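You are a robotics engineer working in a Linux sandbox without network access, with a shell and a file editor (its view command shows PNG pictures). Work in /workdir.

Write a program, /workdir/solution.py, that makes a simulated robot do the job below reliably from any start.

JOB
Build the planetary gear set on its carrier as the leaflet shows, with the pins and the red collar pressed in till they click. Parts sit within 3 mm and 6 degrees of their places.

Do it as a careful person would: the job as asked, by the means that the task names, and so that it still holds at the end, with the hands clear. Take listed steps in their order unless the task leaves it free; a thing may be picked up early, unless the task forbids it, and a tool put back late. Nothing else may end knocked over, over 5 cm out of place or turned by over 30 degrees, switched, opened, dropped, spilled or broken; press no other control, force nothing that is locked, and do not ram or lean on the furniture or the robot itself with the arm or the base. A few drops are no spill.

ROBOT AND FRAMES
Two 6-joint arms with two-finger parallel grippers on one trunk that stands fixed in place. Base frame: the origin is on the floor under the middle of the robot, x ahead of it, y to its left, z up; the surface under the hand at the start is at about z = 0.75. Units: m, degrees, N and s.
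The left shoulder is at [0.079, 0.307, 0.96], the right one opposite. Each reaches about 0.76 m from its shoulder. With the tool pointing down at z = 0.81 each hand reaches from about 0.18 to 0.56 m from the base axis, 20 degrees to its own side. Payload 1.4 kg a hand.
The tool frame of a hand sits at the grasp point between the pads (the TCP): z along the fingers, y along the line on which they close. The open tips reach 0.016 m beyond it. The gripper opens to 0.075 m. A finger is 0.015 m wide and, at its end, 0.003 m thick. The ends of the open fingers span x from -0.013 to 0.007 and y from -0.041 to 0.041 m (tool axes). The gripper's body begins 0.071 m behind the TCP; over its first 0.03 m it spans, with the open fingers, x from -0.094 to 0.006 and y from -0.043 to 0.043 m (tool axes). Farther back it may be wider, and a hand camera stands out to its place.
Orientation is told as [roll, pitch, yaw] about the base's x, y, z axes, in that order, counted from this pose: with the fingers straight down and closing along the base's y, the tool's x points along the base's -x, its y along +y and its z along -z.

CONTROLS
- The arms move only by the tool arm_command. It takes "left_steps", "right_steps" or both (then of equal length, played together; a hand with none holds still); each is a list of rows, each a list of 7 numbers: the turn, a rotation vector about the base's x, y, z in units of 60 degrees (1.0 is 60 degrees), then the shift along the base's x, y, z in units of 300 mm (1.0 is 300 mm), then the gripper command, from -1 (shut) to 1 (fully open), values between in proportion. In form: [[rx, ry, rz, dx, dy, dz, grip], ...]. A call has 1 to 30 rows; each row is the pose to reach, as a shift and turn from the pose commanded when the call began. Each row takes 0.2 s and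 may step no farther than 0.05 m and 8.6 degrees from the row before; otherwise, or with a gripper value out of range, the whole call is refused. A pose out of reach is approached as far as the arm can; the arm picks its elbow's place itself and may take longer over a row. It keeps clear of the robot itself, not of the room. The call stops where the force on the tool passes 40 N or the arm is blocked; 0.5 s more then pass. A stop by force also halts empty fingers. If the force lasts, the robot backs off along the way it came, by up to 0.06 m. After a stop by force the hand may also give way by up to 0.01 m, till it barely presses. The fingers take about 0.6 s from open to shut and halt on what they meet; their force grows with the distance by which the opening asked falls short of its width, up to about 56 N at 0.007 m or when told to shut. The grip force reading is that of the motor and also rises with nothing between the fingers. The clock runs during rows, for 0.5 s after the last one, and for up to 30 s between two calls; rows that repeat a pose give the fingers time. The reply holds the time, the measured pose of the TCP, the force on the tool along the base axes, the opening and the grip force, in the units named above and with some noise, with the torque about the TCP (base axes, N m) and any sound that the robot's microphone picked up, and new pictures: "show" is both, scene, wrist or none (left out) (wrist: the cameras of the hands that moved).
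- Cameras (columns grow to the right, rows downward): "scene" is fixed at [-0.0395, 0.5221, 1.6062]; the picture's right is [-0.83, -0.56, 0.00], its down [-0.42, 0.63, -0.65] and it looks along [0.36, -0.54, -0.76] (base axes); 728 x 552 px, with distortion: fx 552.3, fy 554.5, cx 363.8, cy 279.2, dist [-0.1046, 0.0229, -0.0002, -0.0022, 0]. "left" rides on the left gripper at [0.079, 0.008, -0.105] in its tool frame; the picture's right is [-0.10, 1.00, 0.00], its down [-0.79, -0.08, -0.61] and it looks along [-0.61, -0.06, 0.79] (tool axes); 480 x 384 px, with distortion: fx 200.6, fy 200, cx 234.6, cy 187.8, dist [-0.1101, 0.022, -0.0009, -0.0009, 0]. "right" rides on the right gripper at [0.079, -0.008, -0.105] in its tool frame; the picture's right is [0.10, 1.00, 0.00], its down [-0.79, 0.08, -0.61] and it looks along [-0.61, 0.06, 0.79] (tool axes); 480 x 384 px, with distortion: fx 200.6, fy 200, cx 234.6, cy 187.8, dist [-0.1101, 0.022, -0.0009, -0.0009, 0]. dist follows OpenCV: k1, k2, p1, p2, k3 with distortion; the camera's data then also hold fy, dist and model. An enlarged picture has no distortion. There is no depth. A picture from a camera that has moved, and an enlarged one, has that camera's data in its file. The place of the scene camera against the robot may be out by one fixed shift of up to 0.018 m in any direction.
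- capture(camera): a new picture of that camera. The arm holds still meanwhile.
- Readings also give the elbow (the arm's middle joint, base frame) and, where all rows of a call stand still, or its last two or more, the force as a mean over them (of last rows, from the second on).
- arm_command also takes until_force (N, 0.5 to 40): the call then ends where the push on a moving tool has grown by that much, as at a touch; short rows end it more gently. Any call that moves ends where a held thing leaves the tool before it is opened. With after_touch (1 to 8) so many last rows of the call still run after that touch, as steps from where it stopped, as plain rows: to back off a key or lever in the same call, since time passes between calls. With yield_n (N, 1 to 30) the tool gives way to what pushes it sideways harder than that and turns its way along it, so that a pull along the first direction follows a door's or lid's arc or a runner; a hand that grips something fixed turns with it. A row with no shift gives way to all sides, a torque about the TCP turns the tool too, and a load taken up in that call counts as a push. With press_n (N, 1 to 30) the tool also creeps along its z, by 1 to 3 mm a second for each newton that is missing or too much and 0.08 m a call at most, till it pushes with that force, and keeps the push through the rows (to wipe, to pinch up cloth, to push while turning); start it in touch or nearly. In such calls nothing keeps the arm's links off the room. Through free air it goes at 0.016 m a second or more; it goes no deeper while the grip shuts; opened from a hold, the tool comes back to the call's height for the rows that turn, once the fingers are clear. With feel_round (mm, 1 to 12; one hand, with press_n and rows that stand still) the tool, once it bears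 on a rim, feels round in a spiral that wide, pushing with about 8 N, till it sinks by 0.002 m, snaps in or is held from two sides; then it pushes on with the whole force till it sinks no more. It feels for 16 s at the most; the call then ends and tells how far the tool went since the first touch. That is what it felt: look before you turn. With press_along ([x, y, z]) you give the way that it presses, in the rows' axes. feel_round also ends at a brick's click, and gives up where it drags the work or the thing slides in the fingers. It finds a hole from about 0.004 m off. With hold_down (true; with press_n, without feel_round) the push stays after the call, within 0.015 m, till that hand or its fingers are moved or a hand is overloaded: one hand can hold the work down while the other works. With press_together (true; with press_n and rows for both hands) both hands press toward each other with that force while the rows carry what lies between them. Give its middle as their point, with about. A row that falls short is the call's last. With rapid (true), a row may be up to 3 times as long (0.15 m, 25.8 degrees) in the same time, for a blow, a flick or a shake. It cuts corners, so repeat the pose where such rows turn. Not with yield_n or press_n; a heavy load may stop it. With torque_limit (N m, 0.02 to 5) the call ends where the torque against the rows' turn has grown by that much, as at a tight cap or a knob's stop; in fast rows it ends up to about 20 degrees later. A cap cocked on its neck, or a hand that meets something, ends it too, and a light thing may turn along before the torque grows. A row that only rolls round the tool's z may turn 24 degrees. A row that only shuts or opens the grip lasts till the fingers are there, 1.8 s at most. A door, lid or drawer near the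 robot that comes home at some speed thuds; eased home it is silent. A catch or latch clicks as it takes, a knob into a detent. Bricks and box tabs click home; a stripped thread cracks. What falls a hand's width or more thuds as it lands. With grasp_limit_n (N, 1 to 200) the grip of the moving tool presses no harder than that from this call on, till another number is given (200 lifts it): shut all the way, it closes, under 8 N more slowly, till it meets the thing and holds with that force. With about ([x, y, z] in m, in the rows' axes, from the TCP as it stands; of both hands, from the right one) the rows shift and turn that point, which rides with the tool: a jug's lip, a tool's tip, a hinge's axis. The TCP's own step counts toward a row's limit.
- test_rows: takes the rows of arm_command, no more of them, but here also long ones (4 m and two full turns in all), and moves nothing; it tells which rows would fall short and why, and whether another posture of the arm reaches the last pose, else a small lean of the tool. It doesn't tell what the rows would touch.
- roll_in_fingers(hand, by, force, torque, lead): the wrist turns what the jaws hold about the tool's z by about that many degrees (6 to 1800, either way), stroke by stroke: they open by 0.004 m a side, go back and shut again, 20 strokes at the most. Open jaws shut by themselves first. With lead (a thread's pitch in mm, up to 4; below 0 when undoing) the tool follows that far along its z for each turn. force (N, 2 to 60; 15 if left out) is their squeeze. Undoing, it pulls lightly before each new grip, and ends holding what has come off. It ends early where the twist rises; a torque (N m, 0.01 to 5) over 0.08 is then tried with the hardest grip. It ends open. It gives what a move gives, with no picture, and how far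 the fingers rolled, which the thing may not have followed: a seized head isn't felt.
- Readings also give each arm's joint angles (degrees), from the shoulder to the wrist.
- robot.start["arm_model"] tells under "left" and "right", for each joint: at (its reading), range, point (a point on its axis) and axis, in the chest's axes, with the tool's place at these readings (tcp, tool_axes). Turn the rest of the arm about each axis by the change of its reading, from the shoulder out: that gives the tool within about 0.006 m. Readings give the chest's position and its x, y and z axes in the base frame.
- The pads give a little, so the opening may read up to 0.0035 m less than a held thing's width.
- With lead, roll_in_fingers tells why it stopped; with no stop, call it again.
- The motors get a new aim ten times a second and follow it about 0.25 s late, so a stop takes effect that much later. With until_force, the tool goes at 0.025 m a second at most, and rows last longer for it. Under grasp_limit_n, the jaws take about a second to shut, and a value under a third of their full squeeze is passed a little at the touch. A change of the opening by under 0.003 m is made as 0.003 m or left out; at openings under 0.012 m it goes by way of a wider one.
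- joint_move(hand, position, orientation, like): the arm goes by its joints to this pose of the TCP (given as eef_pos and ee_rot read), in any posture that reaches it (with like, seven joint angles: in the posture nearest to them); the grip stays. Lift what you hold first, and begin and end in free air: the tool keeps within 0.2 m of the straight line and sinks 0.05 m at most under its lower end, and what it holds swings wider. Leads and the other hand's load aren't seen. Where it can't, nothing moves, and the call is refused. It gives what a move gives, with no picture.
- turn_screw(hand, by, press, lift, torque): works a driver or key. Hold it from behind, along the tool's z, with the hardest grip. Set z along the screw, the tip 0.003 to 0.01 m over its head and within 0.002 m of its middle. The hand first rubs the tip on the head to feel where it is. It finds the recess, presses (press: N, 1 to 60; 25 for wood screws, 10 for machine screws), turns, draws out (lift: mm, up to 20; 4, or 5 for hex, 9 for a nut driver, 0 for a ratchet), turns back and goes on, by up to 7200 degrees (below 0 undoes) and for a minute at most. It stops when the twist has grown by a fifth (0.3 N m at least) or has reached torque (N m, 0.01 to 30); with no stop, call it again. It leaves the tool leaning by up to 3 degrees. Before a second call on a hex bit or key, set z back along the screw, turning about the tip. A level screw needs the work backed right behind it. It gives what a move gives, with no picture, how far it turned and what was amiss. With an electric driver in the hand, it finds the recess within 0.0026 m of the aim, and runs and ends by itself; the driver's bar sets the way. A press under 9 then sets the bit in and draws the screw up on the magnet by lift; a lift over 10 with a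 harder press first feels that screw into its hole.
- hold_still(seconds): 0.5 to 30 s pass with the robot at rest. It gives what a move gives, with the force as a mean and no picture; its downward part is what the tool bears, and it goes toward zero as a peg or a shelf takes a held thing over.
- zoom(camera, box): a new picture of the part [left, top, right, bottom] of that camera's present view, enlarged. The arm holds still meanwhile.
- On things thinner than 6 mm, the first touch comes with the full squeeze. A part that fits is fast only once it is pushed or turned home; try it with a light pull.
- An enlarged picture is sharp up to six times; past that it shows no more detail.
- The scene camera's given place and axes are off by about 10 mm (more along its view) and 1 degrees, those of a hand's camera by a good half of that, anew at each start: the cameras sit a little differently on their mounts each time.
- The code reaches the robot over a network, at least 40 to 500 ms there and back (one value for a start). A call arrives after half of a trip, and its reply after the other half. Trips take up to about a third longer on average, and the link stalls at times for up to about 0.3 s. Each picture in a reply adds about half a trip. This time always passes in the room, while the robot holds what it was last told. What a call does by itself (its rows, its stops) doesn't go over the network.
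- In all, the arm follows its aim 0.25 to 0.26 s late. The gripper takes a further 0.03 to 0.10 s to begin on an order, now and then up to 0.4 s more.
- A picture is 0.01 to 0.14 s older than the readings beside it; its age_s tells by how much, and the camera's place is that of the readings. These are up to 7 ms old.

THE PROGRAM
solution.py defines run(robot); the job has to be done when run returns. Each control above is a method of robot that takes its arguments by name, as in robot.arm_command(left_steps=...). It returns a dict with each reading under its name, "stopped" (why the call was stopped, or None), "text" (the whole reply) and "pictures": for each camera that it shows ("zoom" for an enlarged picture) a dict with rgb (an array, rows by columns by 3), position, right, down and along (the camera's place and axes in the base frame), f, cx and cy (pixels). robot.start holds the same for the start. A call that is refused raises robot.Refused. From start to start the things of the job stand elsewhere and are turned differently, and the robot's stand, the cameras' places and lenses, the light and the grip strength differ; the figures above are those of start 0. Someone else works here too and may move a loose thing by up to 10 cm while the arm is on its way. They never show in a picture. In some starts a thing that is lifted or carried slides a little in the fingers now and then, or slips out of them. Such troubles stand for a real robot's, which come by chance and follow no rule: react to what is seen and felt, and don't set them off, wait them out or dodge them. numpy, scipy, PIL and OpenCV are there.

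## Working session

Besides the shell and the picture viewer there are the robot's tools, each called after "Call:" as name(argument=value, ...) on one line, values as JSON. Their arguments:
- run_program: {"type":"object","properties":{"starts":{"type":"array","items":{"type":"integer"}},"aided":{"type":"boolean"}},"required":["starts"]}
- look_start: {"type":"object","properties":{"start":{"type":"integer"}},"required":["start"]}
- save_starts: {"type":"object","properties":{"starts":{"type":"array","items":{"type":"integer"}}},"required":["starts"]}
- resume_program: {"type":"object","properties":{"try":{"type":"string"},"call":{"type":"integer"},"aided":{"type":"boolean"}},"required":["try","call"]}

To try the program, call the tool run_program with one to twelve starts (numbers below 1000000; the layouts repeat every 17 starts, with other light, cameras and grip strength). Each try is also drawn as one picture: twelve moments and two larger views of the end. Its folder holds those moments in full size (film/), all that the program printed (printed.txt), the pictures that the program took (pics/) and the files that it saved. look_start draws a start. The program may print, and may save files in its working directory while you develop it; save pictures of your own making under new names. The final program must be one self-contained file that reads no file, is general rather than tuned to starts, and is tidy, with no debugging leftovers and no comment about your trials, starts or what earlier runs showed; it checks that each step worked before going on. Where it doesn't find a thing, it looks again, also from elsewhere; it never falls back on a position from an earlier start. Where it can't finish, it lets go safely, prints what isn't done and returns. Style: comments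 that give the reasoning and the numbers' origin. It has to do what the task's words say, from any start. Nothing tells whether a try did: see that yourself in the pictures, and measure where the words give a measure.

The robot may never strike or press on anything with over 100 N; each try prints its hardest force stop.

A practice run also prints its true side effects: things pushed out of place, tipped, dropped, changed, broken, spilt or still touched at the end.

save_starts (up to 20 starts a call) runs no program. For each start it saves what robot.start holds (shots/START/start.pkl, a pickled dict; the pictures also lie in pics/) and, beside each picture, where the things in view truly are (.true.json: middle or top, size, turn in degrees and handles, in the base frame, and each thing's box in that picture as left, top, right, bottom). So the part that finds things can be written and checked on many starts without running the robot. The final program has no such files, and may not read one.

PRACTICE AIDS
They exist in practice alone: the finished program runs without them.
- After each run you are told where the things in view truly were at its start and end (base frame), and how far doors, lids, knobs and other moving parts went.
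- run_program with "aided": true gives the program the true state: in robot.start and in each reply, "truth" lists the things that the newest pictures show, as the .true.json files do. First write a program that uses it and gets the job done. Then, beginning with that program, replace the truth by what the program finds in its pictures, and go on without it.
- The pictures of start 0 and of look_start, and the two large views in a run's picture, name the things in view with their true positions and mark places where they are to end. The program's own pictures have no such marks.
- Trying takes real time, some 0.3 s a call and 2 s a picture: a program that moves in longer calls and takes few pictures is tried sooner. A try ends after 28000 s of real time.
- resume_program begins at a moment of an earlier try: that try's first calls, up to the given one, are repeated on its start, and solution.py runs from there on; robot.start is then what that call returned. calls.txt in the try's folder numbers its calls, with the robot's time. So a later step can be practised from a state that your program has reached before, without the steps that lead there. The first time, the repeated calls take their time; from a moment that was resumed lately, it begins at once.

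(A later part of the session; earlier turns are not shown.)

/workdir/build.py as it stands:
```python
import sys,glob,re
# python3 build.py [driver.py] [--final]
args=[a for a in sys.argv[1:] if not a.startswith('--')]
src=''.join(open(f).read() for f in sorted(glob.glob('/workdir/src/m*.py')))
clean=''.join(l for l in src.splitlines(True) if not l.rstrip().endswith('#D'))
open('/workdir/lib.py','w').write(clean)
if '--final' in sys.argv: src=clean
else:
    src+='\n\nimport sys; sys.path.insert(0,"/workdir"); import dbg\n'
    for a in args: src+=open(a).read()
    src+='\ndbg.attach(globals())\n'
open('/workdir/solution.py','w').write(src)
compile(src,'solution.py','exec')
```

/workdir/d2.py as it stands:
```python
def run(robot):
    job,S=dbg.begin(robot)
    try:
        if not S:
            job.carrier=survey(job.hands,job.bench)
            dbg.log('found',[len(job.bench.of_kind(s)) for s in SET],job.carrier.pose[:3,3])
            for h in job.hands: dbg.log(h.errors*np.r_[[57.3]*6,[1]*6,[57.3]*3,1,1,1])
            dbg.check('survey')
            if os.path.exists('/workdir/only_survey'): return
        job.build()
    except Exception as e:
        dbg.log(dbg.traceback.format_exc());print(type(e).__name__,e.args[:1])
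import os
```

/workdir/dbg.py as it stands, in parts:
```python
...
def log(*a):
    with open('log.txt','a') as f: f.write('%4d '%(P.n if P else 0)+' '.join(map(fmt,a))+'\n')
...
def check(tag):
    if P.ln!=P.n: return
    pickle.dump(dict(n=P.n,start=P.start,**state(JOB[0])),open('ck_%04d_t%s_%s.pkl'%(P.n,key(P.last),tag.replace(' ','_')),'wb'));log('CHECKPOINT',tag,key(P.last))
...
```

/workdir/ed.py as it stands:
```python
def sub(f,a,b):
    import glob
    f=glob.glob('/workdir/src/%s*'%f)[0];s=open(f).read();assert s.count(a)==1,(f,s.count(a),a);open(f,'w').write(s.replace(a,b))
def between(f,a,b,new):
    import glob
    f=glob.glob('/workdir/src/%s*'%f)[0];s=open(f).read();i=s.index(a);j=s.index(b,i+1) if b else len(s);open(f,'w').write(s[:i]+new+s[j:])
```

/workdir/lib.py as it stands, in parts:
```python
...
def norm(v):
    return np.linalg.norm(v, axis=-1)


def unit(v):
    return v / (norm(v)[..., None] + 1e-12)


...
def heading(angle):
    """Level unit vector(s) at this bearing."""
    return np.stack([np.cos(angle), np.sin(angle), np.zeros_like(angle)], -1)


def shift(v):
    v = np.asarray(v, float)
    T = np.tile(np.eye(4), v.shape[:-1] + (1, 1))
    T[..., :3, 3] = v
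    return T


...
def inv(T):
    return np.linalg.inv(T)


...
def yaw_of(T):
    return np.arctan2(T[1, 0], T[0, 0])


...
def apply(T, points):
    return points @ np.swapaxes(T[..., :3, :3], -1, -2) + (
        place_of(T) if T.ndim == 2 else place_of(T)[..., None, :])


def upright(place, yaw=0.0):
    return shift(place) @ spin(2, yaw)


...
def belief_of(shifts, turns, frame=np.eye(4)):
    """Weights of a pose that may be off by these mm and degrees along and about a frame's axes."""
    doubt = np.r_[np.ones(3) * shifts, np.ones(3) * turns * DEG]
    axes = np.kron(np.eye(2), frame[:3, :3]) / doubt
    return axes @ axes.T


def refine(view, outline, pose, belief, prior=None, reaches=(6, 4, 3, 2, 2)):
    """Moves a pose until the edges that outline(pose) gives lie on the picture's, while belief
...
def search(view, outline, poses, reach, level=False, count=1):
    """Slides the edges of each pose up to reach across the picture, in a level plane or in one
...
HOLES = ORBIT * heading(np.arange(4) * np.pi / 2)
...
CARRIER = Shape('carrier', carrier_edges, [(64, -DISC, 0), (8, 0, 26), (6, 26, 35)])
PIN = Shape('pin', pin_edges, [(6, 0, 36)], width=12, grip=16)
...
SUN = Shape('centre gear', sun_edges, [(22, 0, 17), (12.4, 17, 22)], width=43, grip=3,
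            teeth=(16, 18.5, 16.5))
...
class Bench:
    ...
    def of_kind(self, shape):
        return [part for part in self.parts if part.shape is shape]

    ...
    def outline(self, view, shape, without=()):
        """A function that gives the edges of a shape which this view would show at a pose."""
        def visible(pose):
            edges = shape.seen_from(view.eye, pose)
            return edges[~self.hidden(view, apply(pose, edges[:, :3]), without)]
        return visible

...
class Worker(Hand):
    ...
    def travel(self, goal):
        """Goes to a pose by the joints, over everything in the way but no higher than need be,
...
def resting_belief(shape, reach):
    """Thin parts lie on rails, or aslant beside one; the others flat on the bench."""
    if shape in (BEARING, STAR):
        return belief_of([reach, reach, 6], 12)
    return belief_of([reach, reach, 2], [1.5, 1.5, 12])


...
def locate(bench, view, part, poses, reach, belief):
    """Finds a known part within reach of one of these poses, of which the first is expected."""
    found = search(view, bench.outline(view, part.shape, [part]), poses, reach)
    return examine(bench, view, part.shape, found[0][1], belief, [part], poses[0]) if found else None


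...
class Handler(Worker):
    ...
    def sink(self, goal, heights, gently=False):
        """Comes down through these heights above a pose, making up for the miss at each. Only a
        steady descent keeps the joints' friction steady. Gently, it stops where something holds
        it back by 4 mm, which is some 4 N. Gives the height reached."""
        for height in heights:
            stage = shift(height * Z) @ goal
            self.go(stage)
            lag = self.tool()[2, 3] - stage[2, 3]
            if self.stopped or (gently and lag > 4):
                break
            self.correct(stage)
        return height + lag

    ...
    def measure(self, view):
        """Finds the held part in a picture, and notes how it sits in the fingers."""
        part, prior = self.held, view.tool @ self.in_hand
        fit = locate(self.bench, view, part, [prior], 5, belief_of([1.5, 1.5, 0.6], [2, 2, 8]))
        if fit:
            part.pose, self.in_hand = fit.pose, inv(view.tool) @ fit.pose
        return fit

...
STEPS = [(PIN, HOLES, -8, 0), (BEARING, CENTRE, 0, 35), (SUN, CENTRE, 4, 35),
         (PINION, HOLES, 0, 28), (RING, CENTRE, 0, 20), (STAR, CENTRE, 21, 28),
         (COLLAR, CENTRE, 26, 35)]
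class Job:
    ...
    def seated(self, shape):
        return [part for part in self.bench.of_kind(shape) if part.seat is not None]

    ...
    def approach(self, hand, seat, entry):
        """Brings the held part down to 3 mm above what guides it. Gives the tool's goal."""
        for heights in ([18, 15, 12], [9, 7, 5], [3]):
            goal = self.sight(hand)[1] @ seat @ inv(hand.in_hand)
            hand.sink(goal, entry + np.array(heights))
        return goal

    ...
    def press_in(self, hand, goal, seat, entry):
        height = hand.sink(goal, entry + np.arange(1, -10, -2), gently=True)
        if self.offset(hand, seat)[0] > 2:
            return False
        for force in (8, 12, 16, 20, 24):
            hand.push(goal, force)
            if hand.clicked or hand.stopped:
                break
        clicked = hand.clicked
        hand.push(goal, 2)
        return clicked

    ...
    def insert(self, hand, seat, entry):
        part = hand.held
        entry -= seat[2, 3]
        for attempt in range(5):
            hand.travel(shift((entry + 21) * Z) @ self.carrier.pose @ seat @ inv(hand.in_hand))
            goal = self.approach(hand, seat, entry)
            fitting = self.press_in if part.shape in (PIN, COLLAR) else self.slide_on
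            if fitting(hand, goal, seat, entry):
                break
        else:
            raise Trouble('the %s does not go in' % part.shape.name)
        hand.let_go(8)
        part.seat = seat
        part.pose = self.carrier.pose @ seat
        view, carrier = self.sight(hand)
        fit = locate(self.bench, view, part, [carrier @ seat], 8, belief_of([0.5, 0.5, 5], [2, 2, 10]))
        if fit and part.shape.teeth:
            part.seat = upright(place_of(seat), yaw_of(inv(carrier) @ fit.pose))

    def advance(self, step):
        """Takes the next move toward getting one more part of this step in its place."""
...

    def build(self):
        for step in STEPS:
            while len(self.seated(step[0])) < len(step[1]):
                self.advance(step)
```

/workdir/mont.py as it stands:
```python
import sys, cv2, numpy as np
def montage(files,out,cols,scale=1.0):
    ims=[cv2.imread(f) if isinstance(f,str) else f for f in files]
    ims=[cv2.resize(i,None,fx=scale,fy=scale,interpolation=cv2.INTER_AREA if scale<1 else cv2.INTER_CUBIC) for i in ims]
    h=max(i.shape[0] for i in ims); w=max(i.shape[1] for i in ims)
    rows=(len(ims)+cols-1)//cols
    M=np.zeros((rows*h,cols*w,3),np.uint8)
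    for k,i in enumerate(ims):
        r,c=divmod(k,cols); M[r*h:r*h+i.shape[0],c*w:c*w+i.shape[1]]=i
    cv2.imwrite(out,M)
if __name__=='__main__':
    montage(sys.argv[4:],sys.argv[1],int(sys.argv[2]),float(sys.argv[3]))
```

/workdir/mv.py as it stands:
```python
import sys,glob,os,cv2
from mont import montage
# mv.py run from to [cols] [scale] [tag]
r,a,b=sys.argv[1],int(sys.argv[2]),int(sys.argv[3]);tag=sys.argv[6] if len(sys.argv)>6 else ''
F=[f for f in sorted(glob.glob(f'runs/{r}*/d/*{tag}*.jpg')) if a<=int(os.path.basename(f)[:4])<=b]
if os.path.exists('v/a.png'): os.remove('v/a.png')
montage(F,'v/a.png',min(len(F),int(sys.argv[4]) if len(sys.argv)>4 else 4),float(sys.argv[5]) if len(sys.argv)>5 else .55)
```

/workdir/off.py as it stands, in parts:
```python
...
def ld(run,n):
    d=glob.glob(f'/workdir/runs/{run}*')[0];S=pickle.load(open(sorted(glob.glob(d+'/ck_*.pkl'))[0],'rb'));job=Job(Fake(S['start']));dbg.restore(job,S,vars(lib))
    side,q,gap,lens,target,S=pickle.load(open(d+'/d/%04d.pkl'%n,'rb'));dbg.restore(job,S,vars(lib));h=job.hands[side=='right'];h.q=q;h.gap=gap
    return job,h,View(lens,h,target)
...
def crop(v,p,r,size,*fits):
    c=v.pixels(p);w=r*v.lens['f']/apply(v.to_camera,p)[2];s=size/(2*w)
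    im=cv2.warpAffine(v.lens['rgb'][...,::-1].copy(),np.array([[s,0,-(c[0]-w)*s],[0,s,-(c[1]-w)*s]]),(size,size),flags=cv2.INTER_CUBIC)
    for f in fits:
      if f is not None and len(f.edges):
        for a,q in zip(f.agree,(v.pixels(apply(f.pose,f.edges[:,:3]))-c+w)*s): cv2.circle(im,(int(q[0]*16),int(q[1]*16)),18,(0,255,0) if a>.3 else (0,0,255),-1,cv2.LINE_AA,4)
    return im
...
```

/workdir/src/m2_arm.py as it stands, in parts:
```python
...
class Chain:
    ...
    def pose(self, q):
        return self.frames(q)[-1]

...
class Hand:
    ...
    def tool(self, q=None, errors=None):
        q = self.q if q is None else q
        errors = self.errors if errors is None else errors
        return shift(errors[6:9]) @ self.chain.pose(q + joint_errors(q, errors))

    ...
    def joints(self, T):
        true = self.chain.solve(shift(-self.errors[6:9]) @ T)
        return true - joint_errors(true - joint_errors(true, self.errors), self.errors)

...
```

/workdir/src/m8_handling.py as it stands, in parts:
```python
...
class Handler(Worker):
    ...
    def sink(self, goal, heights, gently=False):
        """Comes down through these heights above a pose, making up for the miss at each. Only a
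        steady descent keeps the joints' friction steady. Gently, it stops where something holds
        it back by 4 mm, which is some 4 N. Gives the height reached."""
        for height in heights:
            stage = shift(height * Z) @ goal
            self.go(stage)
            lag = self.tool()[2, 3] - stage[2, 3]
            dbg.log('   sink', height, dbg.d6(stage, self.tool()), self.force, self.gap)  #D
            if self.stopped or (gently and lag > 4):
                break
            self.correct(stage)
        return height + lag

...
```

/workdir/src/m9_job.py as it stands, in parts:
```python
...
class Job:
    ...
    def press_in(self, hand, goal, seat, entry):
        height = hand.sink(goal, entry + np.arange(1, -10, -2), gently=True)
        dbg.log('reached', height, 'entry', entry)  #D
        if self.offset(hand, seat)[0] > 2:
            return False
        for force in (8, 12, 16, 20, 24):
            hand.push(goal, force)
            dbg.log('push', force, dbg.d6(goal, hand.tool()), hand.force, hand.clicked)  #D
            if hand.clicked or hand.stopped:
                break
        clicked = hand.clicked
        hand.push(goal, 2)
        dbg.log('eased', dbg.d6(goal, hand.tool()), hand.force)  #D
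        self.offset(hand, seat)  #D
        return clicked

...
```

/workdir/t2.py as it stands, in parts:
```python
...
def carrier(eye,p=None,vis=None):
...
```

```bash
cd /workdir && ./lg 022 94 110 'CHECK|options' | cut -c1-130;./lg 022 353 366 'CHECK|options' | cut -c1-130; python3 - <<'E'
import sys,glob;sys.path.insert(0,'/workdir')
from mont import montage
F=[glob.glob(f'runs/022_start5/d/{n:04d}_*.jpg')[0] for n in (437,109,168,173,190,230)]
montage(F,'v/a.png',3,.6)
E
```

```text
  94 spot pin 0.68 [-0.4 2.0 0.1 1.4 1.2 0.4] [551.9 461.7 756.4] pinion pin [556.0 461.0 756.0] yaw -51.0 tilt 90
  94 socket 0.70 0.03
  94 PICK left pin [548.2 460.9 767.0 39.3 28.0 -0.0]
  96 spot pin 0.87 [2.5 1.0 -2.0 1.2 1.1 3.6] [551.5 463.6 757.1] pinion pin [556.0 461.0 756.0] yaw -51.0 tilt 90
  97    sink 36.00 [-0.5 2.1 2.5 0.1 -0.5 -0.2] [-2.2 -0.5 0.5] 52.20
  98    sink 27 [0.1 0.1 2.5 0.1 -0.4 -0.1] [-0.7 -0.4 0.9] 52.20
  99    sink 20 [0.7 0.1 -0.7 -0.0 -0.4 -0.2] [-0.3 0.4 0.6] 52.20
 100    sink 15 [0.6 -0.1 0.1 0.1 -0.4 -0.2] [0.2 0.8 -0.2] 52.20
 101    sink 12 [0.9 -0.2 0.4 0.1 -0.6 -0.2] [0.2 0.8 0.0] 52.20
 102 spot pin 0.87 [-1.7 -1.2 1.6 -1.1 -0.9 -1.4] [554.8 465.3 754.5] pinion pin [556.0 461.0 756.0] yaw -51.0 tilt 90
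 103    sink 9 [-1.3 -3.8 -5.5 -0.1 0.9 0.2] [2.0 -0.5 1.0] 52.20
 104    sink 6 [-1.2 -1.2 -2.4 0.1 0.4 -0.2] [1.6 -0.3 0.4] 52.20
 105    sink 4 [-1.2 -0.2 0.0 -0.1 0.2 -0.0] [0.3 0.3 0.1] 52.20
 106    sink 2 [-0.8 0.0 2.0 -0.0 0.2 -0.0] [-1.8 -0.2 0.4] 52.20
 107    sink 0 [1.7 0.6 3.9 0.0 -0.3 -0.1] [-0.6 0.9 0.4] 52.20
 108 gripped 34.70 [3.4 1.3 4.4 0.2 -0.7 -0.1]
 109 held 0.80 [-0.4 -1.3 0.0 -1.0 -0.8 -2.2] 34.70 pinion pin [556.0 461.0 756.0] yaw 109.0 tilt 90
 110 lifted 34.70 [-0.8 -0.4 -0.7] [7.0 18.6 11.9]
 110 SET DOWN [499.4 176.9 769.6 -90.0 20.0 -0.0]
 353 lifted 10.50 [-0.5 -0.1 -1.5] [-19.9 -0.6 35.1]
 353 SET DOWN [619.3 188.0 789.5 105.0 -40.7 2.8]
 356 held 0.86 [-0.2 -0.2 0.0 -0.3 0.5 0.1] 10.50 pinion pin [623.0 177.0 788.0] yaw 117.0 tilt 1
 357    sink 16 [-0.5 1.6 -3.8 0.5 0.4 -0.1] [1.7 0.0 -0.2] 10.50
 358    sink 11 [-0.0 1.7 1.3 0.5 0.2 -0.1] [-2.6 -0.3 0.0] 10.50
 359    sink 7 [1.8 1.0 -1.1 0.5 0.1 0.3] [2.1 -0.1 -0.9] 10.50
 360    sink 4 [-0.7 0.3 -3.4 0.4 0.5 0.4] [0.6 0.2 -0.1] 10.50
 361    sink 2 [-1.1 -0.5 -2.0 0.1 0.4 0.3] [1.6 -0.5 0.2] 10.50
 362    sink 0 [2.3 -0.4 5.2 0.1 -0.3 0.0] [-1.7 -0.6 0.5] 10.50
 362 touched 5.21
 366 spot pin 0.88 [3.3 -1.8 0.5 0.2 -0.1 -0.0] [620.0 180.0 768.0] pinion pin [626.0 177.0 768.0] yaw 118.0 tilt 0
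 366 socket 0.89 0.24
 366 PICK left pin [616.0 179.0 783.3 -7.2 30.0 0.2]Traceback (most recent call last):
  File "<stdin>", line 3, in <module>
IndexError: list index out of range
```

View /workdir/v/a.png

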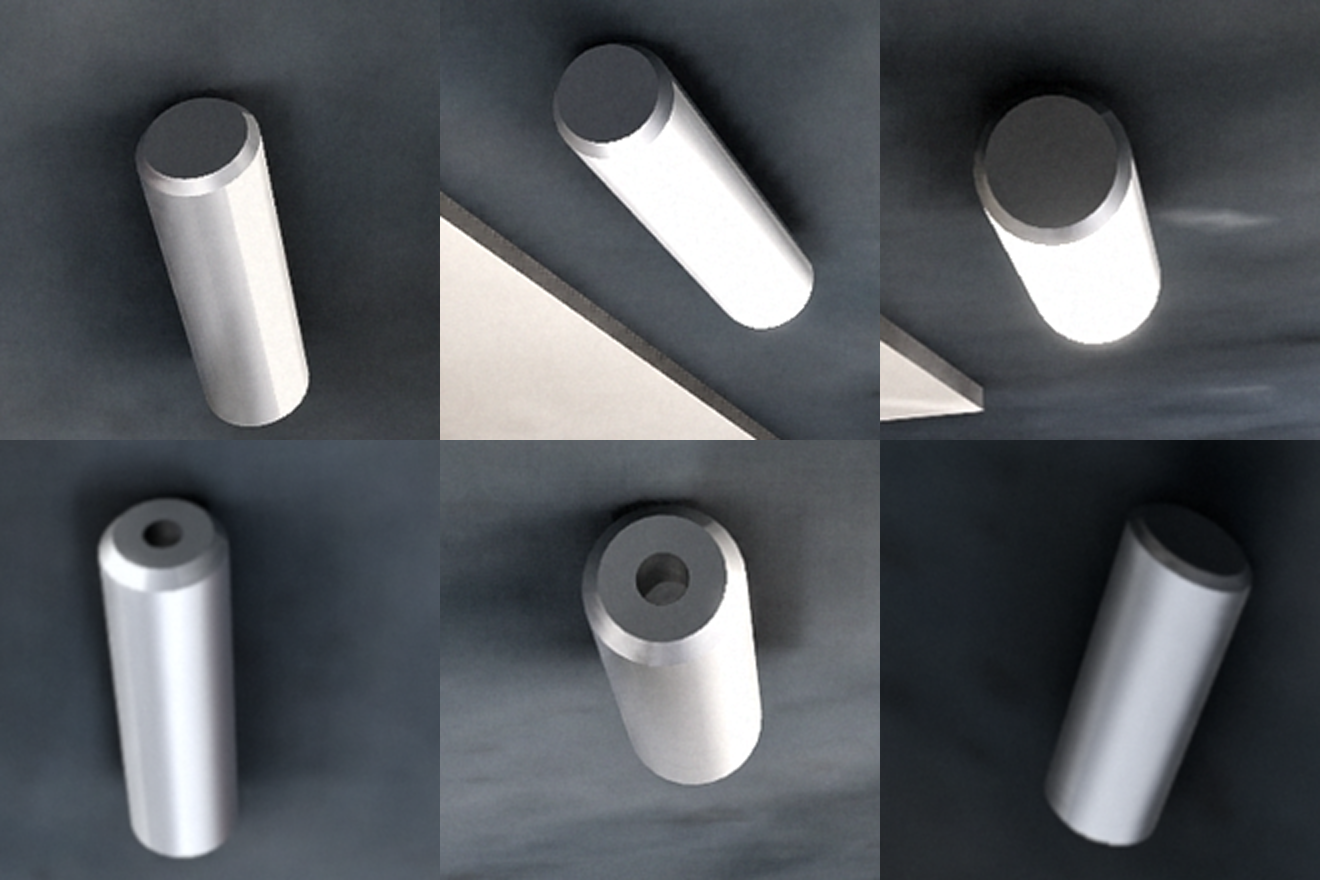

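```bash
cd /workdir && python3 - <<'E'
from ed import *
sub('m8',"""self.force, self.gap)  #D
            if self.stopped or (gently""","""self.force, self.gap)  #D
            dbg.rec(self.side, height, self.aim, self.q, self.joints(stage), self.force, self.lead)  #D
            if self.stopped or (gently""")
s=open('dbg.py').read()
s+='''def rec(*a):
    with open('rec.pkl','ab') as f: pickle.dump((P.n,)+a,f)
'''
open('dbg.py','w').write(s)
between('m9','    def build(',None,'''    def build(self):
        for step in STEPS:
            troubles = 0
            while len(self.seated(step[0])) < len(step[1]):
                dbg.check(step[0].name)  #D
                try:
                    self.advance(step)
                except Trouble as trouble:
                    dbg.log('TROUBLE', trouble.args[0])  #D
                    troubles += 1
                    if troubles > 3 or any(hand.held for hand in self.hands):
                        raise
''')
E
python3 build.py d2.py; ls runs/022_start5/ck* | tail -3; rm -f v/a.png; python3 - <<'E'
import sys,glob;sys.path.insert(0,'/workdir')
from mont import montage
F=[sorted(glob.glob(f'runs/022_start5/d/{n:04d}_*.jpg')+glob.glob(f'runs/022_start5/d/{n-1:04d}_*.jpg'))[-1] for n in (437,109,166,173,190,230)]
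montage(F,'v/a.png',3,.6)
E
```

```text
runs/022_start5/ck_0335_t733.7_pin.pkl
runs/022_start5/ck_0364_t791.2_pin.pkl
runs/022_start5/ck_0435_t919.7_pin.pkl
```

View /workdir/v/a.png

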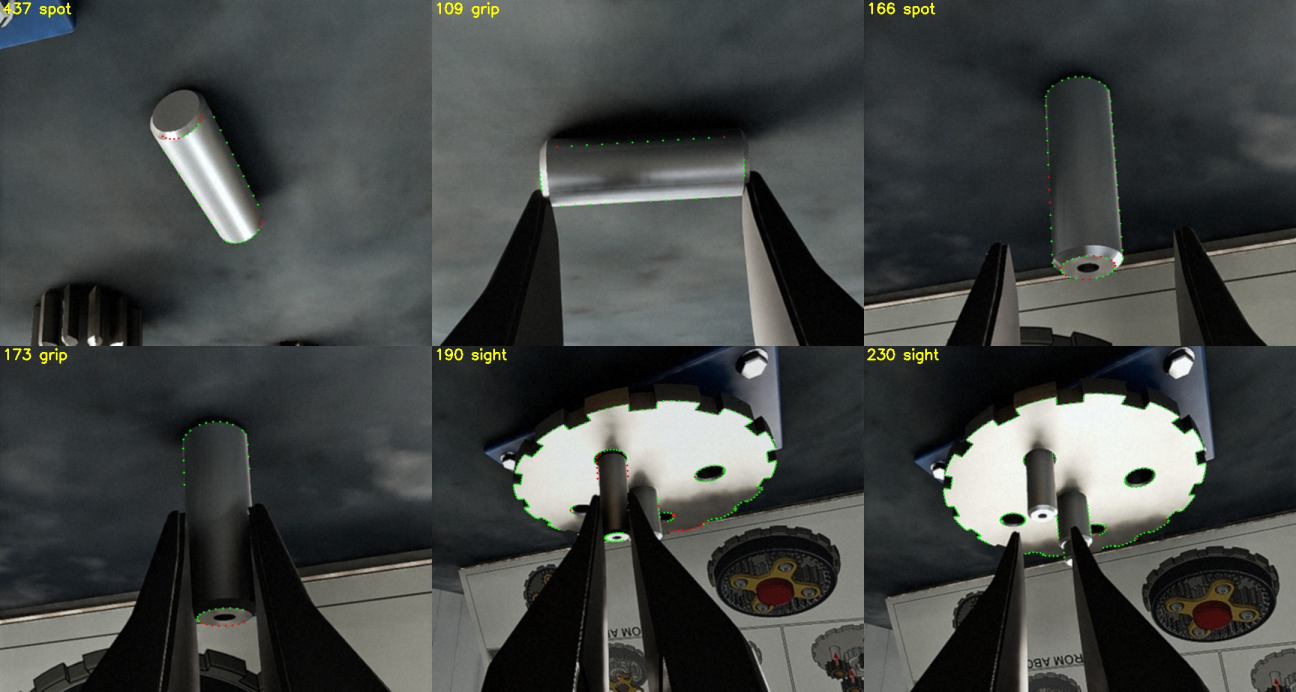

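```bash
cd /workdir && cat > o11.py <<'E'
from off import *
import os
for run,a,b in (('021',210,231),('021',431,458),('022',173,227),('022',279,301),('022',381,403)):
    job,h,v=ld(run,b);c=job.carrier
    fc=refine(v,job.bench.outline(v,CARRIER,[c]),c.pose,belief_of([2,2,1],[.3,.3,1]),reaches=(9,6,4,3,2,2))
    hole=HOLES[norm(apply(fc.pose,HOLES)-h.held.middle).argmin()]
    ref=apply(v.to_camera,apply(fc.pose,hole-4*Z));ray=unit(ref);out=[]
    for n in range(a,b+1):
        if not os.path.exists(glob.glob(f'runs/{run}*')[0]+'/d/%04d.pkl'%n): continue
        job,h,v=ld(run,n);p=h.held;T=v.tool@h.in_hand
        f=refine(v,job.bench.outline(v,PIN,[p]),T,belief_of(20,2))
        e=lambda T:(apply(v.to_camera,apply(T,4*Z))-ref)@ray
        out.append('%d: %.1f (%.1f)'%(n,e(f.pose),e(T)))
    print(run,' '.join(out))
E
python3 o11.py
```

```text
021 210: -1.9 (-0.6) 213: -2.1 (-0.7) 218: -2.7 (-1.0) 222: -2.2 (-1.1) 226: -6.9 (-2.1) 231: -0.9 (-1.8)
021 431: -1.2 (-0.1) 434: -1.2 (-0.1) 439: -3.0 (-0.5) 443: -5.4 (-0.8) 447: -5.4 (-0.8) 454: -2.2 (-0.9) 458: -9.0 (-0.9)
022 173: 1.5 (-1.0) 176: -1.1 (-1.5) 180: -1.0 (-1.3) 184: -1.4 (-1.4) 190: -6.9 (-3.6) 192: -1.0 (-2.0) 196: -1.3 (-1.6) 200: -2.2 (-2.0) 206: -8.0 (-4.4) 208: -1.3 (-2.3) 212: -1.1 (-1.8) 216: -1.1 (-1.7) 223: -3.5 (-2.4) 227: -6.2 (-2.5)
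022 279: -0.7 (-0.8) 282: -1.0 (-1.0) 286: -1.4 (-1.1) 290: -1.4 (-1.2) 297: -2.9 (-1.2) 301: -6.6 (-1.2)
022 381: 0.5 (0.1) 384: -1.6 (-0.2) 388: -1.0 (-0.3) 392: -2.1 (-0.3) 399: -3.6 (-0.3) 403: -11.3 (-0.3)
```

```bash
cd /workdir && python3 - <<'E'
from ed import *
sub('m8','''        fit = locate(self.bench, view, part, [prior], 5, belief_of([1.5, 1.5, 0.6], [2, 2, 8]))
''','''        # The smaller a part, the less its apparent size tells about its distance.
        facing = upright(np.zeros(3), yaw_of(view.tool))
        belief = belief_of([part.shape.radius / 20, 1.5, 1.5], [2, 2, 8], facing)
        fit = locate(self.bench, view, part, [prior], 6, belief)
''')
sub('m9','''        if self.offset(hand, seat)[0] > 2:
            return False
        for force in (8, 12, 16, 20, 24):''','''        self.offset(hand, seat)  #D
        for force in (8, 12, 16, 20):''')
sub('m9','''        for attempt in range(5):
            hand.travel(shift((entry + 21) * Z) @ self.carrier.pose @ seat @ inv(hand.in_hand))
            goal = self.approach(hand, seat, entry)
''','''        # What the camera judges worst is the held part's distance, so later tries vary that.
        for offset in (0, 0, 1.8, -1.8, 3.4, -3.4):
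            start = shift((entry + 21) * Z) @ self.carrier.pose @ seat @ inv(hand.in_hand)
            hand.travel(start)
            aside = self.carrier.pose[:3, :3].T @ heading(yaw_of(start)) * offset
            goal = self.approach(hand, shift(aside) @ seat, entry)
''')
sub('m8','''            if self.stopped or (gently and lag > 4):''','''            if self.stopped or (gently and lag > 2 and (self.force[2] > 3 or lag > 8)):''')
E
python3 build.py d2.py; grep -n "^ *435\|^ *436" runs/022_start5/calls.txt | cut -c1-100; head -3 runs/022_start5/calls.txt | cut -c1-200; tail -3 runs/022_start5/calls.txt | cut -c1-200
```

```text
435:435 919.7 s arm_command
436:436 923.5 s arm_command
1 3.4 s arm_command
2 8.7 s arm_command
3 13.9 s arm_command
435 919.7 s arm_command
436 923.5 s arm_command
437 923.9 s zoom
```

Call:
resume_program(try="runs/022_start5", call=435, aided=true)

```text
start 5: the program ran to its end; ended at 1178 s after 131 calls; force stops 0; side effects: none; picture: runs/023_start5/film.png
truly, at the start (base frame, m): needle thrust bearing middle [0.415, 0.005, 0.764], turned -87.0 degrees; centre gear middle [0.411, -0.209, 0.761], turned -42.0 degrees; planet pinion middle [0.572, 0.335, 0.76], turned -104.0 degrees; planet pinion middle [0.561, 0.23, 0.76], turned -80.0 degrees; planet pinion middle [0.502, 0.288, 0.76], turned 112.0 degrees; planet pinion middle [0.38, 0.264, 0.76], turned 17.0 degrees; ring gear middle [0.555, -0.201, 0.76], turned -145.0 degrees; star plate middle [0.405, 0.106, 0.764], turned -45.0 degrees; pinion pin middle [0.767, 0.296, 0.756], turned 158.0 degrees; pinion pin middle [0.556, 0.461, 0.756], turned -51.0 degrees; pinion pin middle [0.471, 0.367, 0.756], turned 133.0 degrees; pinion pin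 middle [0.354, 0.351, 0.756], turned -177.0 degrees; lock collar middle [0.485, -0.068, 0.756], turned 123.0 degrees; planet carrier middle [0.56, 0.07, 0.786], turned -90.0 degrees; bore plug middle [0.41, 0.504, 0.76], turned -90.0 degrees; bore plug middle [0.41, 0.556, 0.76], turned -90.0 degrees
truly, at the end (base frame, m): needle thrust bearing middle [0.561, 0.069, 0.806], turned -99.0 degrees; centre gear middle [0.411, -0.209, 0.761], turned -42.0 degrees; planet pinion middle [0.572, 0.335, 0.76], turned -104.0 degrees; planet pinion middle [0.561, 0.23, 0.76], turned -80.0 degrees; planet pinion middle [0.502, 0.288, 0.76], turned 112.0 degrees; planet pinion middle [0.38, 0.264, 0.76], turned 17.0 degrees; ring gear middle [0.555, -0.201, 0.76], turned -145.0 degrees; star plate middle [0.405, 0.106, 0.764], turned -45.0 degrees; pinion pin middle [0.573, 0.103, 0.788], turned -99.0 degrees; pinion pin middle [0.518, 0.236, 0.756], turned 56.0 degrees; pinion pin middle [0.56, 0.035, 0.792], turned 65.0 degrees; pinion pin middle [0.595, 0.07, 0.792], turned 94.0 degrees; lock collar middle [0.485, -0.068, 0.756], turned 123.0 degrees; planet carrier middle [0.56, 0.07, 0.786], turned -90.0 degrees; leaflet middle [0.775, 0.013, 0.883], turned -96.0 degrees
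Missing ('the centre gear is not where it was',)
```

```bash
cd /workdir && ./lg 023 470 999 'CHECK|options|^ +[~^F]' | cut -c1-130 | awk '$1>=490 || !/sink|held|carrier/'; python3 mv.py 023 495 570 4 .45
```

```text
 473 touched -0.40
 477 spot pin 0.83 [2.9 -2.3 0.7 0.2 -0.1 0.0] [620.0 180.0 768.0] pinion pin [625.0 177.0 768.0] yaw 50.0 tilt 0
 477 socket 0.87 0.28
 477 PICK left pin [615.6 178.5 783.5 -7.9 30.1 0.2]
 479 spot pin 0.85 [0.2 0.8 -1.0 -0.4 -0.2 -0.1] [622.8 177.6 768.7] pinion pin [625.0 177.0 768.0] yaw 50.0 tilt 0
 485 spot pin 0.89 [0.1 0.1 -0.4 0.1 0.2 -0.0] [623.0 178.5 767.7] pinion pin [625.0 177.0 768.0] yaw 50.0 tilt 0
 490    sink 0 [-1.9 -0.2 -2.0 -0.1 0.1 -0.2] [-1.0 0.5 0.3] 27.60
 491 gripped 10.90 [-1.2 0.3 -2.2 0.1 0.2 -0.1]
 492 held 0.73 [0.2 0.9 0.3 -0.5 -1.0 0.0] 10.90 pinion pin [625.0 177.0 768.0] yaw 49.0 tilt 1
 493 lifted 10.90 [0.3 1.0 -0.1] [7.6 0.8 30.6]
 493 INSERT [0.0 -35.0 -8.0] [549.4 33.8 804.5 7.4 28.8 0.4]
 495 held 0.84 [-0.0 0.0 -0.2 0.4 -0.0 -0.1] 10.90 pinion pin [559.0 35.0 818.0] yaw 64.0 tilt 2
 495 carrier 0.95 218 [1.5 1.0 -0.2 -0.1 0.1 0.3]
 496    sink 26.00 [-1.4 -1.6 -0.6 1.1 0.3 -0.8] [-0.5 0.4 -0.9] 10.90
 497    sink 23.00 [-0.6 -0.9 -3.7 0.7 0.2 -0.3] [0.3 -0.3 -0.2] 10.90
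 498    sink 20.00 [-1.5 0.2 -5.1 0.3 0.5 0.1] [0.9 -1.3 -0.5] 10.90
 499 held 0.69 [-0.0 -0.0 -0.1 -0.1 0.4 0.0] 10.90 pinion pin [560.0 36.0 806.0] yaw 65.0 tilt 2
 499 carrier 0.96 207 [1.1 -0.1 0.4 -0.1 0.0 0.2]
 500    sink 17.00 [1.1 0.8 -0.7 0.1 0.3 0.3] [-0.7 0.1 -0.3] 10.90
 501    sink 15.00 [0.9 0.9 0.1 0.1 0.3 0.3] [2.9 -0.6 -1.3] 10.90
 502    sink 13.00 [0.6 0.9 1.1 0.1 0.4 0.3] [0.6 -1.0 -0.2] 10.90
 503 held 0.77 [-0.0 0.0 0.1 0.1 -0.0 -0.0] 10.90 pinion pin [561.0 36.0 806.0] yaw 65.0 tilt 1
 503 carrier 0.96 204 [1.2 0.1 0.3 -0.1 0.1 0.2]
 504    sink 11.00 [1.3 0.2 2.7 0.1 0.0 0.3] [0.3 -1.0 -0.1] 10.90
 505    sink 9.00 [0.8 0.3 0.5 0.1 0.1 0.4] [1.4 -1.1 -0.1] 10.90
 506    sink 7.00 [0.1 0.4 0.7 0.2 0.1 0.4] [0.5 -0.9 0.2] 10.90
 507    sink 5.00 [-0.0 0.2 2.2 0.2 0.1 0.3] [0.5 0.3 1.2] 10.90
 508    sink 3.00 [-0.0 0.2 3.8 0.2 0.0 0.3] [0.4 0.1 1.5] 10.90
 509    sink 1.00 [-0.0 0.2 4.6 0.4 -0.0 0.4] [-1.2 0.5 3.8] 10.90
 509 reached 5.58 entry 8.00
 510 held None None 10.90 pinion pin [560.0 35.0 798.0] yaw 65.0 tilt 1
 510 carrier 0.94 201 [1.2 0.3 -0.6 -0.0 0.1 0.2]
 510 miss [-0.0 -0.0 6.4] [0.3 -0.1 0.4] pinion pin [560.0 35.0 798.0] yaw 65.0 tilt 1
 511 push 8 [-1.7 0.0 1.4 0.3 0.3 0.2] [0.5 -1.3 9.4] False
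 512 push 12 [-1.9 0.4 -1.1 0.5 0.5 0.3] [-1.5 0.6 14.1] False
 513 TEXT heard: snap
 513 push 16 [-3.1 0.9 -4.9 0.5 0.7 0.2] [1.1 0.1 17.5] True
 514 eased [-0.3 0.4 -1.4 0.6 0.2 0.4] [-5.4 3.9 3.5]
 515 held None None 10.90 pinion pin [560.0 35.0 792.0] yaw 65.0 tilt 1
 515 carrier 0.93 198 [1.2 0.6 -0.7 -0.1 0.2 0.2]
 515 miss [-0.1 0.0 0.1] [0.6 0.0 0.4] pinion pin [560.0 35.0 792.0] yaw 65.0 tilt 1
 518 carrier 0.96 213 [1.3 1.0 0.3 -0.1 0.1 0.3]
 518 SEATED 0.96 [0.0 0.0 0.5 0.5 -0.6 -0.0] pinion pin [560.0 35.0 792.0] yaw 65.0 tilt 1
 520 spot bearing 1.00 [-0.4 -0.9 -0.5 2.7 -1.6 0.1] [413.7 6.7 765.7] needle thrust bearing [415.0 5.0 764.0] yaw -87.0 tilt 0
 520 PICK left bearing [409.7 7.7 777.2 -37.7 25.7 2.8]
 522 spot bearing 1.00 [-0.1 -0.8 0.2 -2.6 2.0 -1.1] [413.2 5.7 765.3] needle thrust bearing [415.0 5.0 764.0] yaw -87.0 tilt 0
 523    sink 36.00 [-1.5 -3.1 -5.9 -1.7 0.9 0.5] [0.1 -0.5 0.4] 48.60
 524    sink 27 [0.3 -2.8 2.6 -1.5 0.2 0.2] [0.8 0.5 0.2] 48.60
 525    sink 20 [0.9 -0.2 2.8 -0.7 -0.0 0.2] [-0.9 0.1 0.0] 48.60
 526    sink 15 [2.2 1.5 0.2 0.1 -0.2 0.3] [-0.5 0.3 0.3] 48.60
 527    sink 12 [1.5 1.5 -0.8 0.2 -0.1 0.2] [-0.2 0.9 0.3] 48.60
 528 spot bearing 0.95 [-0.5 -0.0 -0.4 -0.1 0.2 -0.1] [413.1 5.1 765.5] needle thrust bearing [415.0 5.0 764.0] yaw -87.0 tilt 0
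 529    sink 9 [0.6 -0.1 -0.4 0.3 -0.4 0.1] [-0.3 -0.3 0.3] 48.60
 530    sink 6 [-0.3 -0.3 0.8 0.3 -0.3 -0.0] [0.5 0.2 1.0] 48.60
 531    sink 4 [-0.7 0.1 -0.2 0.3 -0.3 -0.0] [-0.2 0.6 0.3] 48.60
 532    sink 2 [-1.2 0.5 -1.3 0.5 -0.1 0.0] [-1.1 0.5 0.5] 48.60
 533    sink 0 [-0.9 0.2 -0.1 0.4 -0.1 -0.1] [-0.3 -0.3 0.4] 48.60
 534 gripped 31.10 [-0.6 -0.7 -0.6 0.2 -0.2 -0.1]
 535 held 0.88 [0.7 0.1 1.7 0.2 2.1 4.0] 31.10 needle thrust bearing [415.0 2.0 764.0] yaw -92.0 tilt 2
 536 lifted 31.10 [-0.1 0.5 -1.3] [1.1 1.4 12.5]
 536 INSERT [0.0 -0.0 0.0] [552.7 72.7 793.6 -41.6 26.6 1.4]
 538 held 1.00 [0.1 -0.2 -0.1 0.5 -0.4 1.2] 31.10 needle thrust bearing [560.0 65.0 838.0] yaw -95.0 tilt 1
 538 carrier 0.97 262 [0.3 -0.3 -0.1 -0.2 0.1 0.1]
 539    sink 53.00 [-1.3 -1.6 0.1 0.3 -0.0 0.0] [-1.3 -0.1 0.0] 31.10
 540    sink 50.00 [-0.0 -1.1 1.1 0.3 -0.1 -0.0] [0.0 0.8 0.2] 31.10
 541    sink 47.00 [0.2 -0.7 1.0 0.3 -0.1 -0.0] [-0.8 -0.5 0.3] 31.10
 542 held 1.00 [0.1 -0.2 -0.1 0.1 -0.1 0.2] 31.10 needle thrust bearing [561.0 67.0 830.0] yaw -96.0 tilt 0
 542 carrier 0.95 244 [0.2 -0.1 -0.3 -0.2 0.1 0.1]
 543    sink 44.00 [-0.5 -0.5 -0.6 0.4 0.0 -0.1] [0.7 0.0 0.5] 31.10
 544    sink 42.00 [-0.8 0.2 -1.5 0.4 0.2 -0.1] [-1.1 -0.2 -0.3] 31.10
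 545    sink 40.00 [-0.3 0.1 0.6 0.4 0.0 -0.1] [-0.6 -0.6 0.7] 31.10
 546 held 1.00 [0.1 -0.2 -0.1 -0.1 -0.0 0.0] 31.10 needle thrust bearing [560.0 68.0 823.0] yaw -96.0 tilt 1
 546 carrier 0.97 216 [0.2 -0.1 -0.3 -0.2 0.1 0.1]
 547    sink 38.00 [-0.1 -0.0 0.8 0.2 -0.0 -0.0] [-0.9 0.1 -0.2] 31.10
 548    sink 36.00 [0.9 -0.2 0.8 0.2 -0.1 -0.1] [-0.1 0.0 0.0] 31.10
 549    sink 33.54 [0.5 0.1 1.3 0.2 -0.0 -0.0] [-0.9 -0.6 1.2] 31.10
 550    sink 31.09 [-0.3 0.3 -0.6 0.2 0.1 -0.1] [0.2 0.3 0.1] 31.10
 551    sink 28.63 [0.6 0.0 0.6 0.2 -0.1 -0.0] [0.7 -0.2 0.2] 31.10
 552    sink 26.18 [0.9 -0.2 1.4 0.2 -0.1 -0.1] [0.3 0.3 2.2] 31.10
 553    sink 23.72 [1.0 0.0 3.5 0.2 -0.2 0.0] [0.9 0.1 4.2] 31.10
 553 reached 27.24 entry 35.00 floor 6.54
 554 held 0.95 [0.1 -0.2 -0.2 -0.3 0.1 -0.5] 31.10 needle thrust bearing [561.0 68.0 810.0] yaw -96.0 tilt 0
 554 carrier 0.96 226 [0.4 -0.2 -0.6 -0.2 0.1 0.1]
 554 miss [-0.7 0.4 27.6] [-0.2 -0.2 -0.5] needle thrust bearing [561.0 68.0 810.0] yaw -96.0 tilt 0
 557 carrier 0.93 238 [0.4 -0.4 0.0 -0.3 0.0 0.0]
 557 SEATED None None planet carrier [560.0 70.0 786.0] yaw -90.0 tilt 0
 560 spot centre gear None None [407.4 -210.2 761.4] centre gear [411.0 -209.0 761.0] yaw -42.0 tilt 0
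 560 TROUBLE the centre gear is not where it was
 562 spot centre gear None None [407.4 -210.2 761.4] centre gear [411.0 -209.0 761.0] yaw -42.0 tilt 0
 562 TROUBLE the centre gear is not where it was
 564 spot centre gear None None [407.4 -210.2 761.4] centre gear [411.0 -209.0 761.0] yaw -42.0 tilt 0
 564 TROUBLE the centre gear is not where it was
 566 spot centre gear None None [407.4 -210.2 761.4] centre gear [411.0 -209.0 761.0] yaw -42.0 tilt 0
 566 TROUBLE the centre gear is not where it was
 566 Traceback (most recent call last):
    job.build()
    self.advance(step)
    return hand.study(part)
    self.spot(view, part, 14, resting_belief(part.shape, 8))
    raise Missing('the %s is not where it was' % shape.name, part)
<run_path>.Missing: ('the centre gear is not where it was', <<run_path>.Part object at 0x7ff72573d480>)
```

View /workdir/v/a.png

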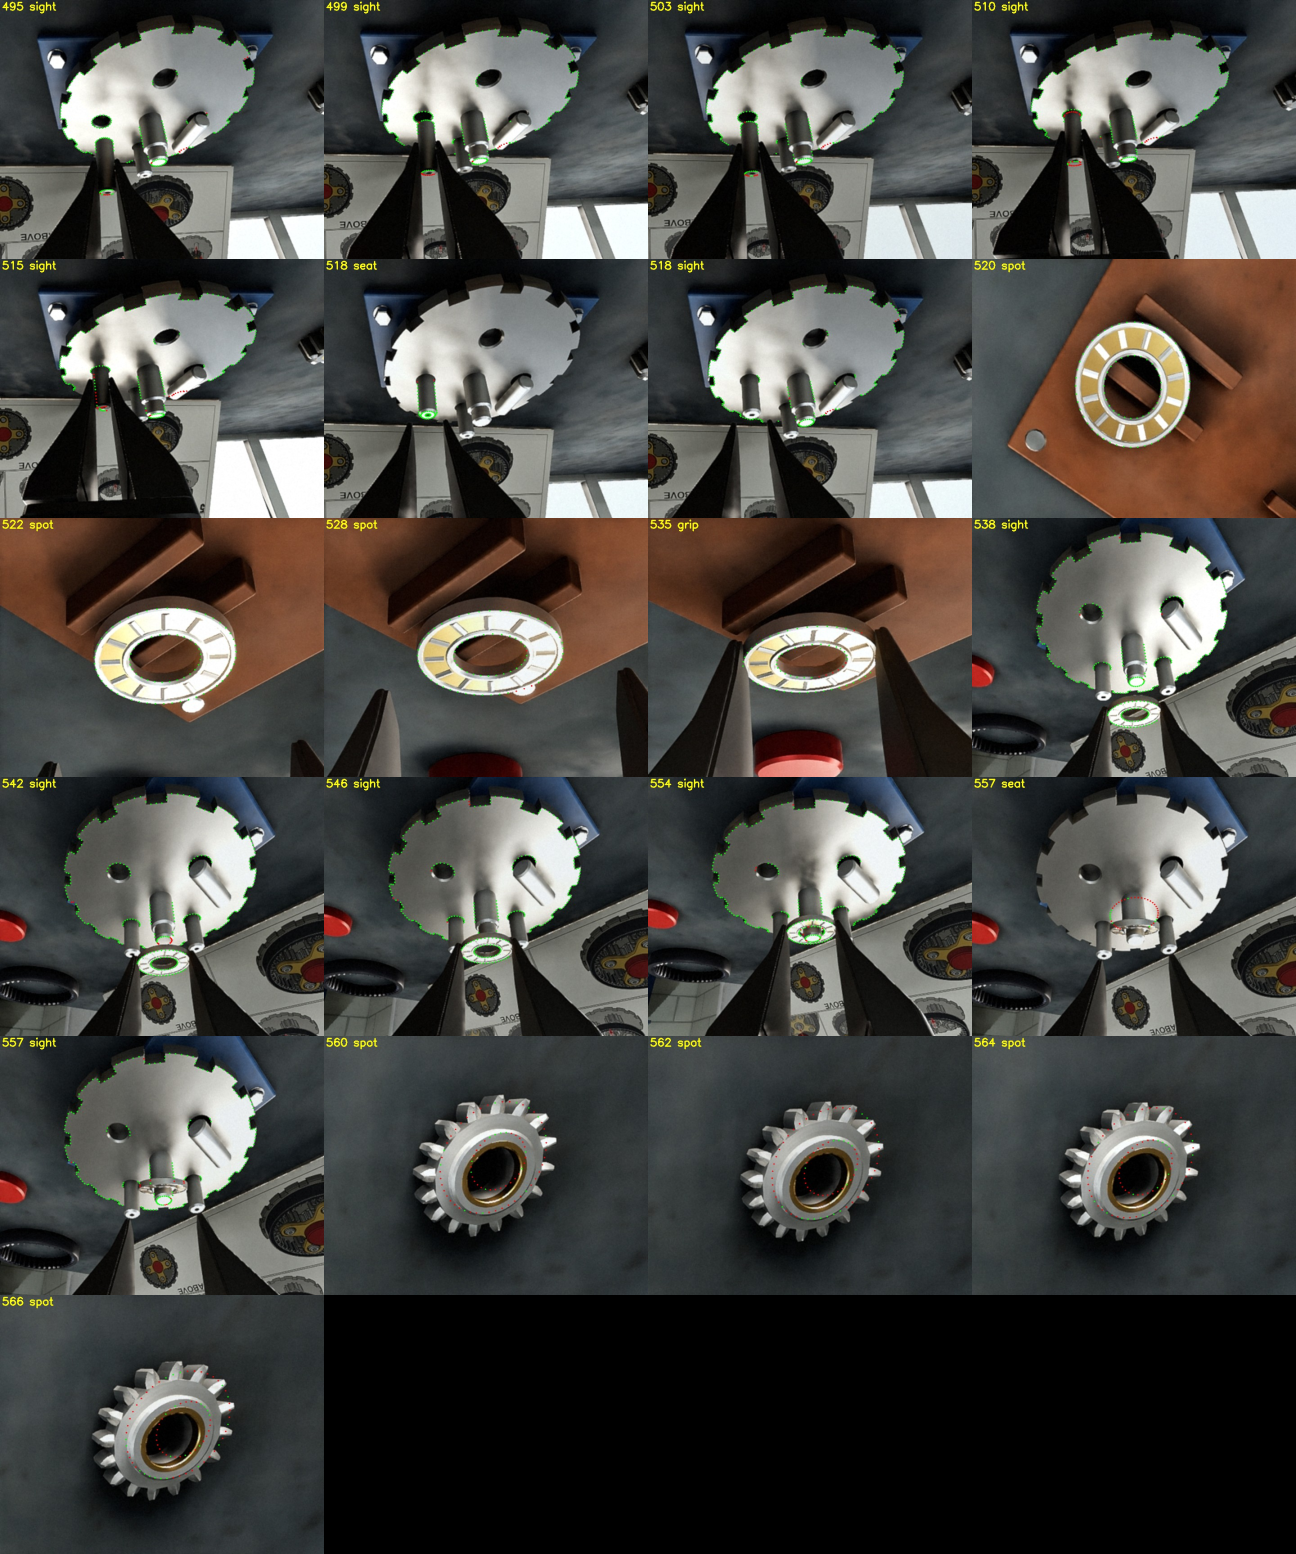

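```bash
cd /workdir && ./lg 023 0 476 'CHECK|options|sink' | cut -c1-130; ls runs/023_start5/film; rm -f v/a.png; python3 - <<'E'
import glob
from mont import montage
F=sorted(glob.glob('runs/023_start5/film/*'))
montage(F[:8],'v/a.png',4,.5)
E
```

```text
 435 resumed /workdir/runs/022_start5/ck_0435_t919.7_pin.pkl 919.50
 437 spot pin None None [500.0 180.0 756.0] pinion pin [503.0 183.0 756.0] yaw -167.0 tilt 90
 437 TROUBLE the pin is not where it was
 439 spot pin None None [500.0 180.0 756.0] pinion pin [503.0 183.0 756.0] yaw -167.0 tilt 90
 439 TROUBLE the pin is not where it was
 441 spot pin None None [500.0 180.0 756.0] pinion pin [503.0 183.0 756.0] yaw -167.0 tilt 90
 441 TROUBLE the pin is not where it was
 443 spot pin 0.61 [3.9 6.0 -0.8 -0.7 -0.1 9.4] [500.0 180.0 756.0] pinion pin [503.0 183.0 756.0] yaw -167.0 tilt 90
 443 socket -0.75 0.01
 443 PICK left pin [497.6 206.6 763.0 -80.8 49.0 -0.0]
 446 spot pin 0.77 [0.8 0.8 0.8 0.3 0.1 3.3] [501.0 185.8 755.0] pinion pin [503.0 183.0 756.0] yaw -167.0 tilt 90
 452 spot pin 0.79 [-0.6 -0.8 -0.1 0.2 0.0 -0.2] [500.8 186.4 755.9] pinion pin [503.0 183.0 756.0] yaw -167.0 tilt 90
 458 gripped 10.50 [0.2 -0.8 -0.4 -0.1 0.1 -0.2]
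 459 held None None 10.50 pinion pin [502.0 183.0 756.0] yaw -165.0 tilt 89
 460 lifted 10.50 [-0.3 -0.7 -0.8] [-19.5 0.2 33.8]
 460 SET DOWN [618.0 187.6 788.2 105.0 -41.6 -0.2]
 463 held 0.91 [-1.8 -0.7 -0.0 -0.9 1.1 2.2] 10.50 pinion pin [621.0 178.0 786.0] yaw 52.0 tilt 5
 473 touched -0.40
00_263s.png
01_308s.png
02_347s.png
03_406s.png
04_476s.png
05_531s.png
06_621s.png
07_689s.png
08_807s.png
09_951s.png
10_1055s.png
11_1178s.png
```

View /workdir/v/a.png

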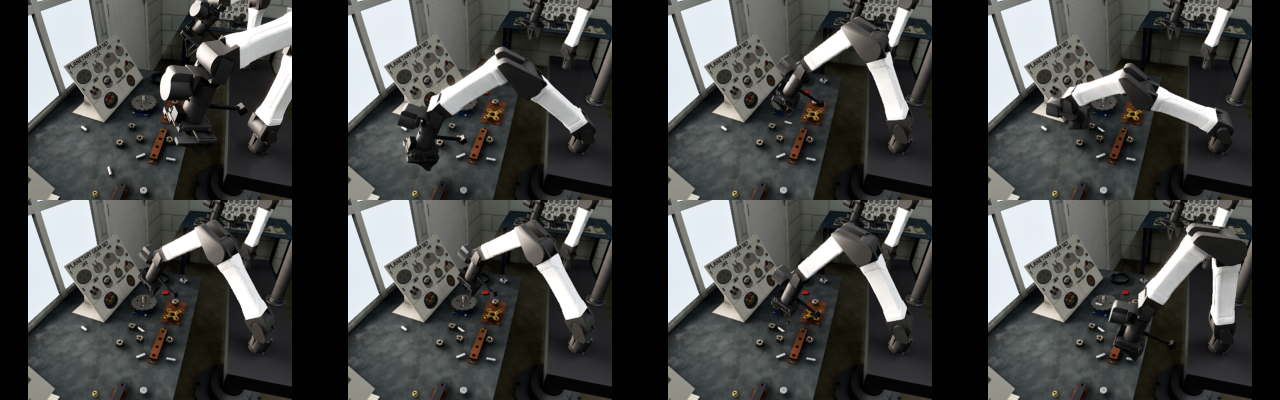

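```bash
cd /workdir && rm -f v/a.png; python3 - <<'E'
from off import *
ims=[]
for n in (546,554,557):
    job,h,v=ld('023',n);ims.append(crop(v,apply(job.carrier.pose,22*Z),32,440))
job,h,v=ld('023',560);p=job.bench.of_kind(SUN)[0]
for s,T in search(v,job.bench.outline(v,SUN,[p]),[p.pose],14,count=3):
    f=refine(v,job.bench.outline(v,SUN,[p]),T,resting_belief(SUN,8),p.pose);print(s,f.support,f.pose[:3,3])
    ims.append(crop(v,p.middle,32,440,f))
montage(ims,'v/a.png',3)
E
```

```text
0.50028336 0.22113283425569535 [ 410.32 -210.59  750.82]
0.4759422 0.5737769444783528 [ 407.2  -210.05  751.15]
0.45001048 0.26955294062693913 [ 408.77 -205.18  750.12]
```

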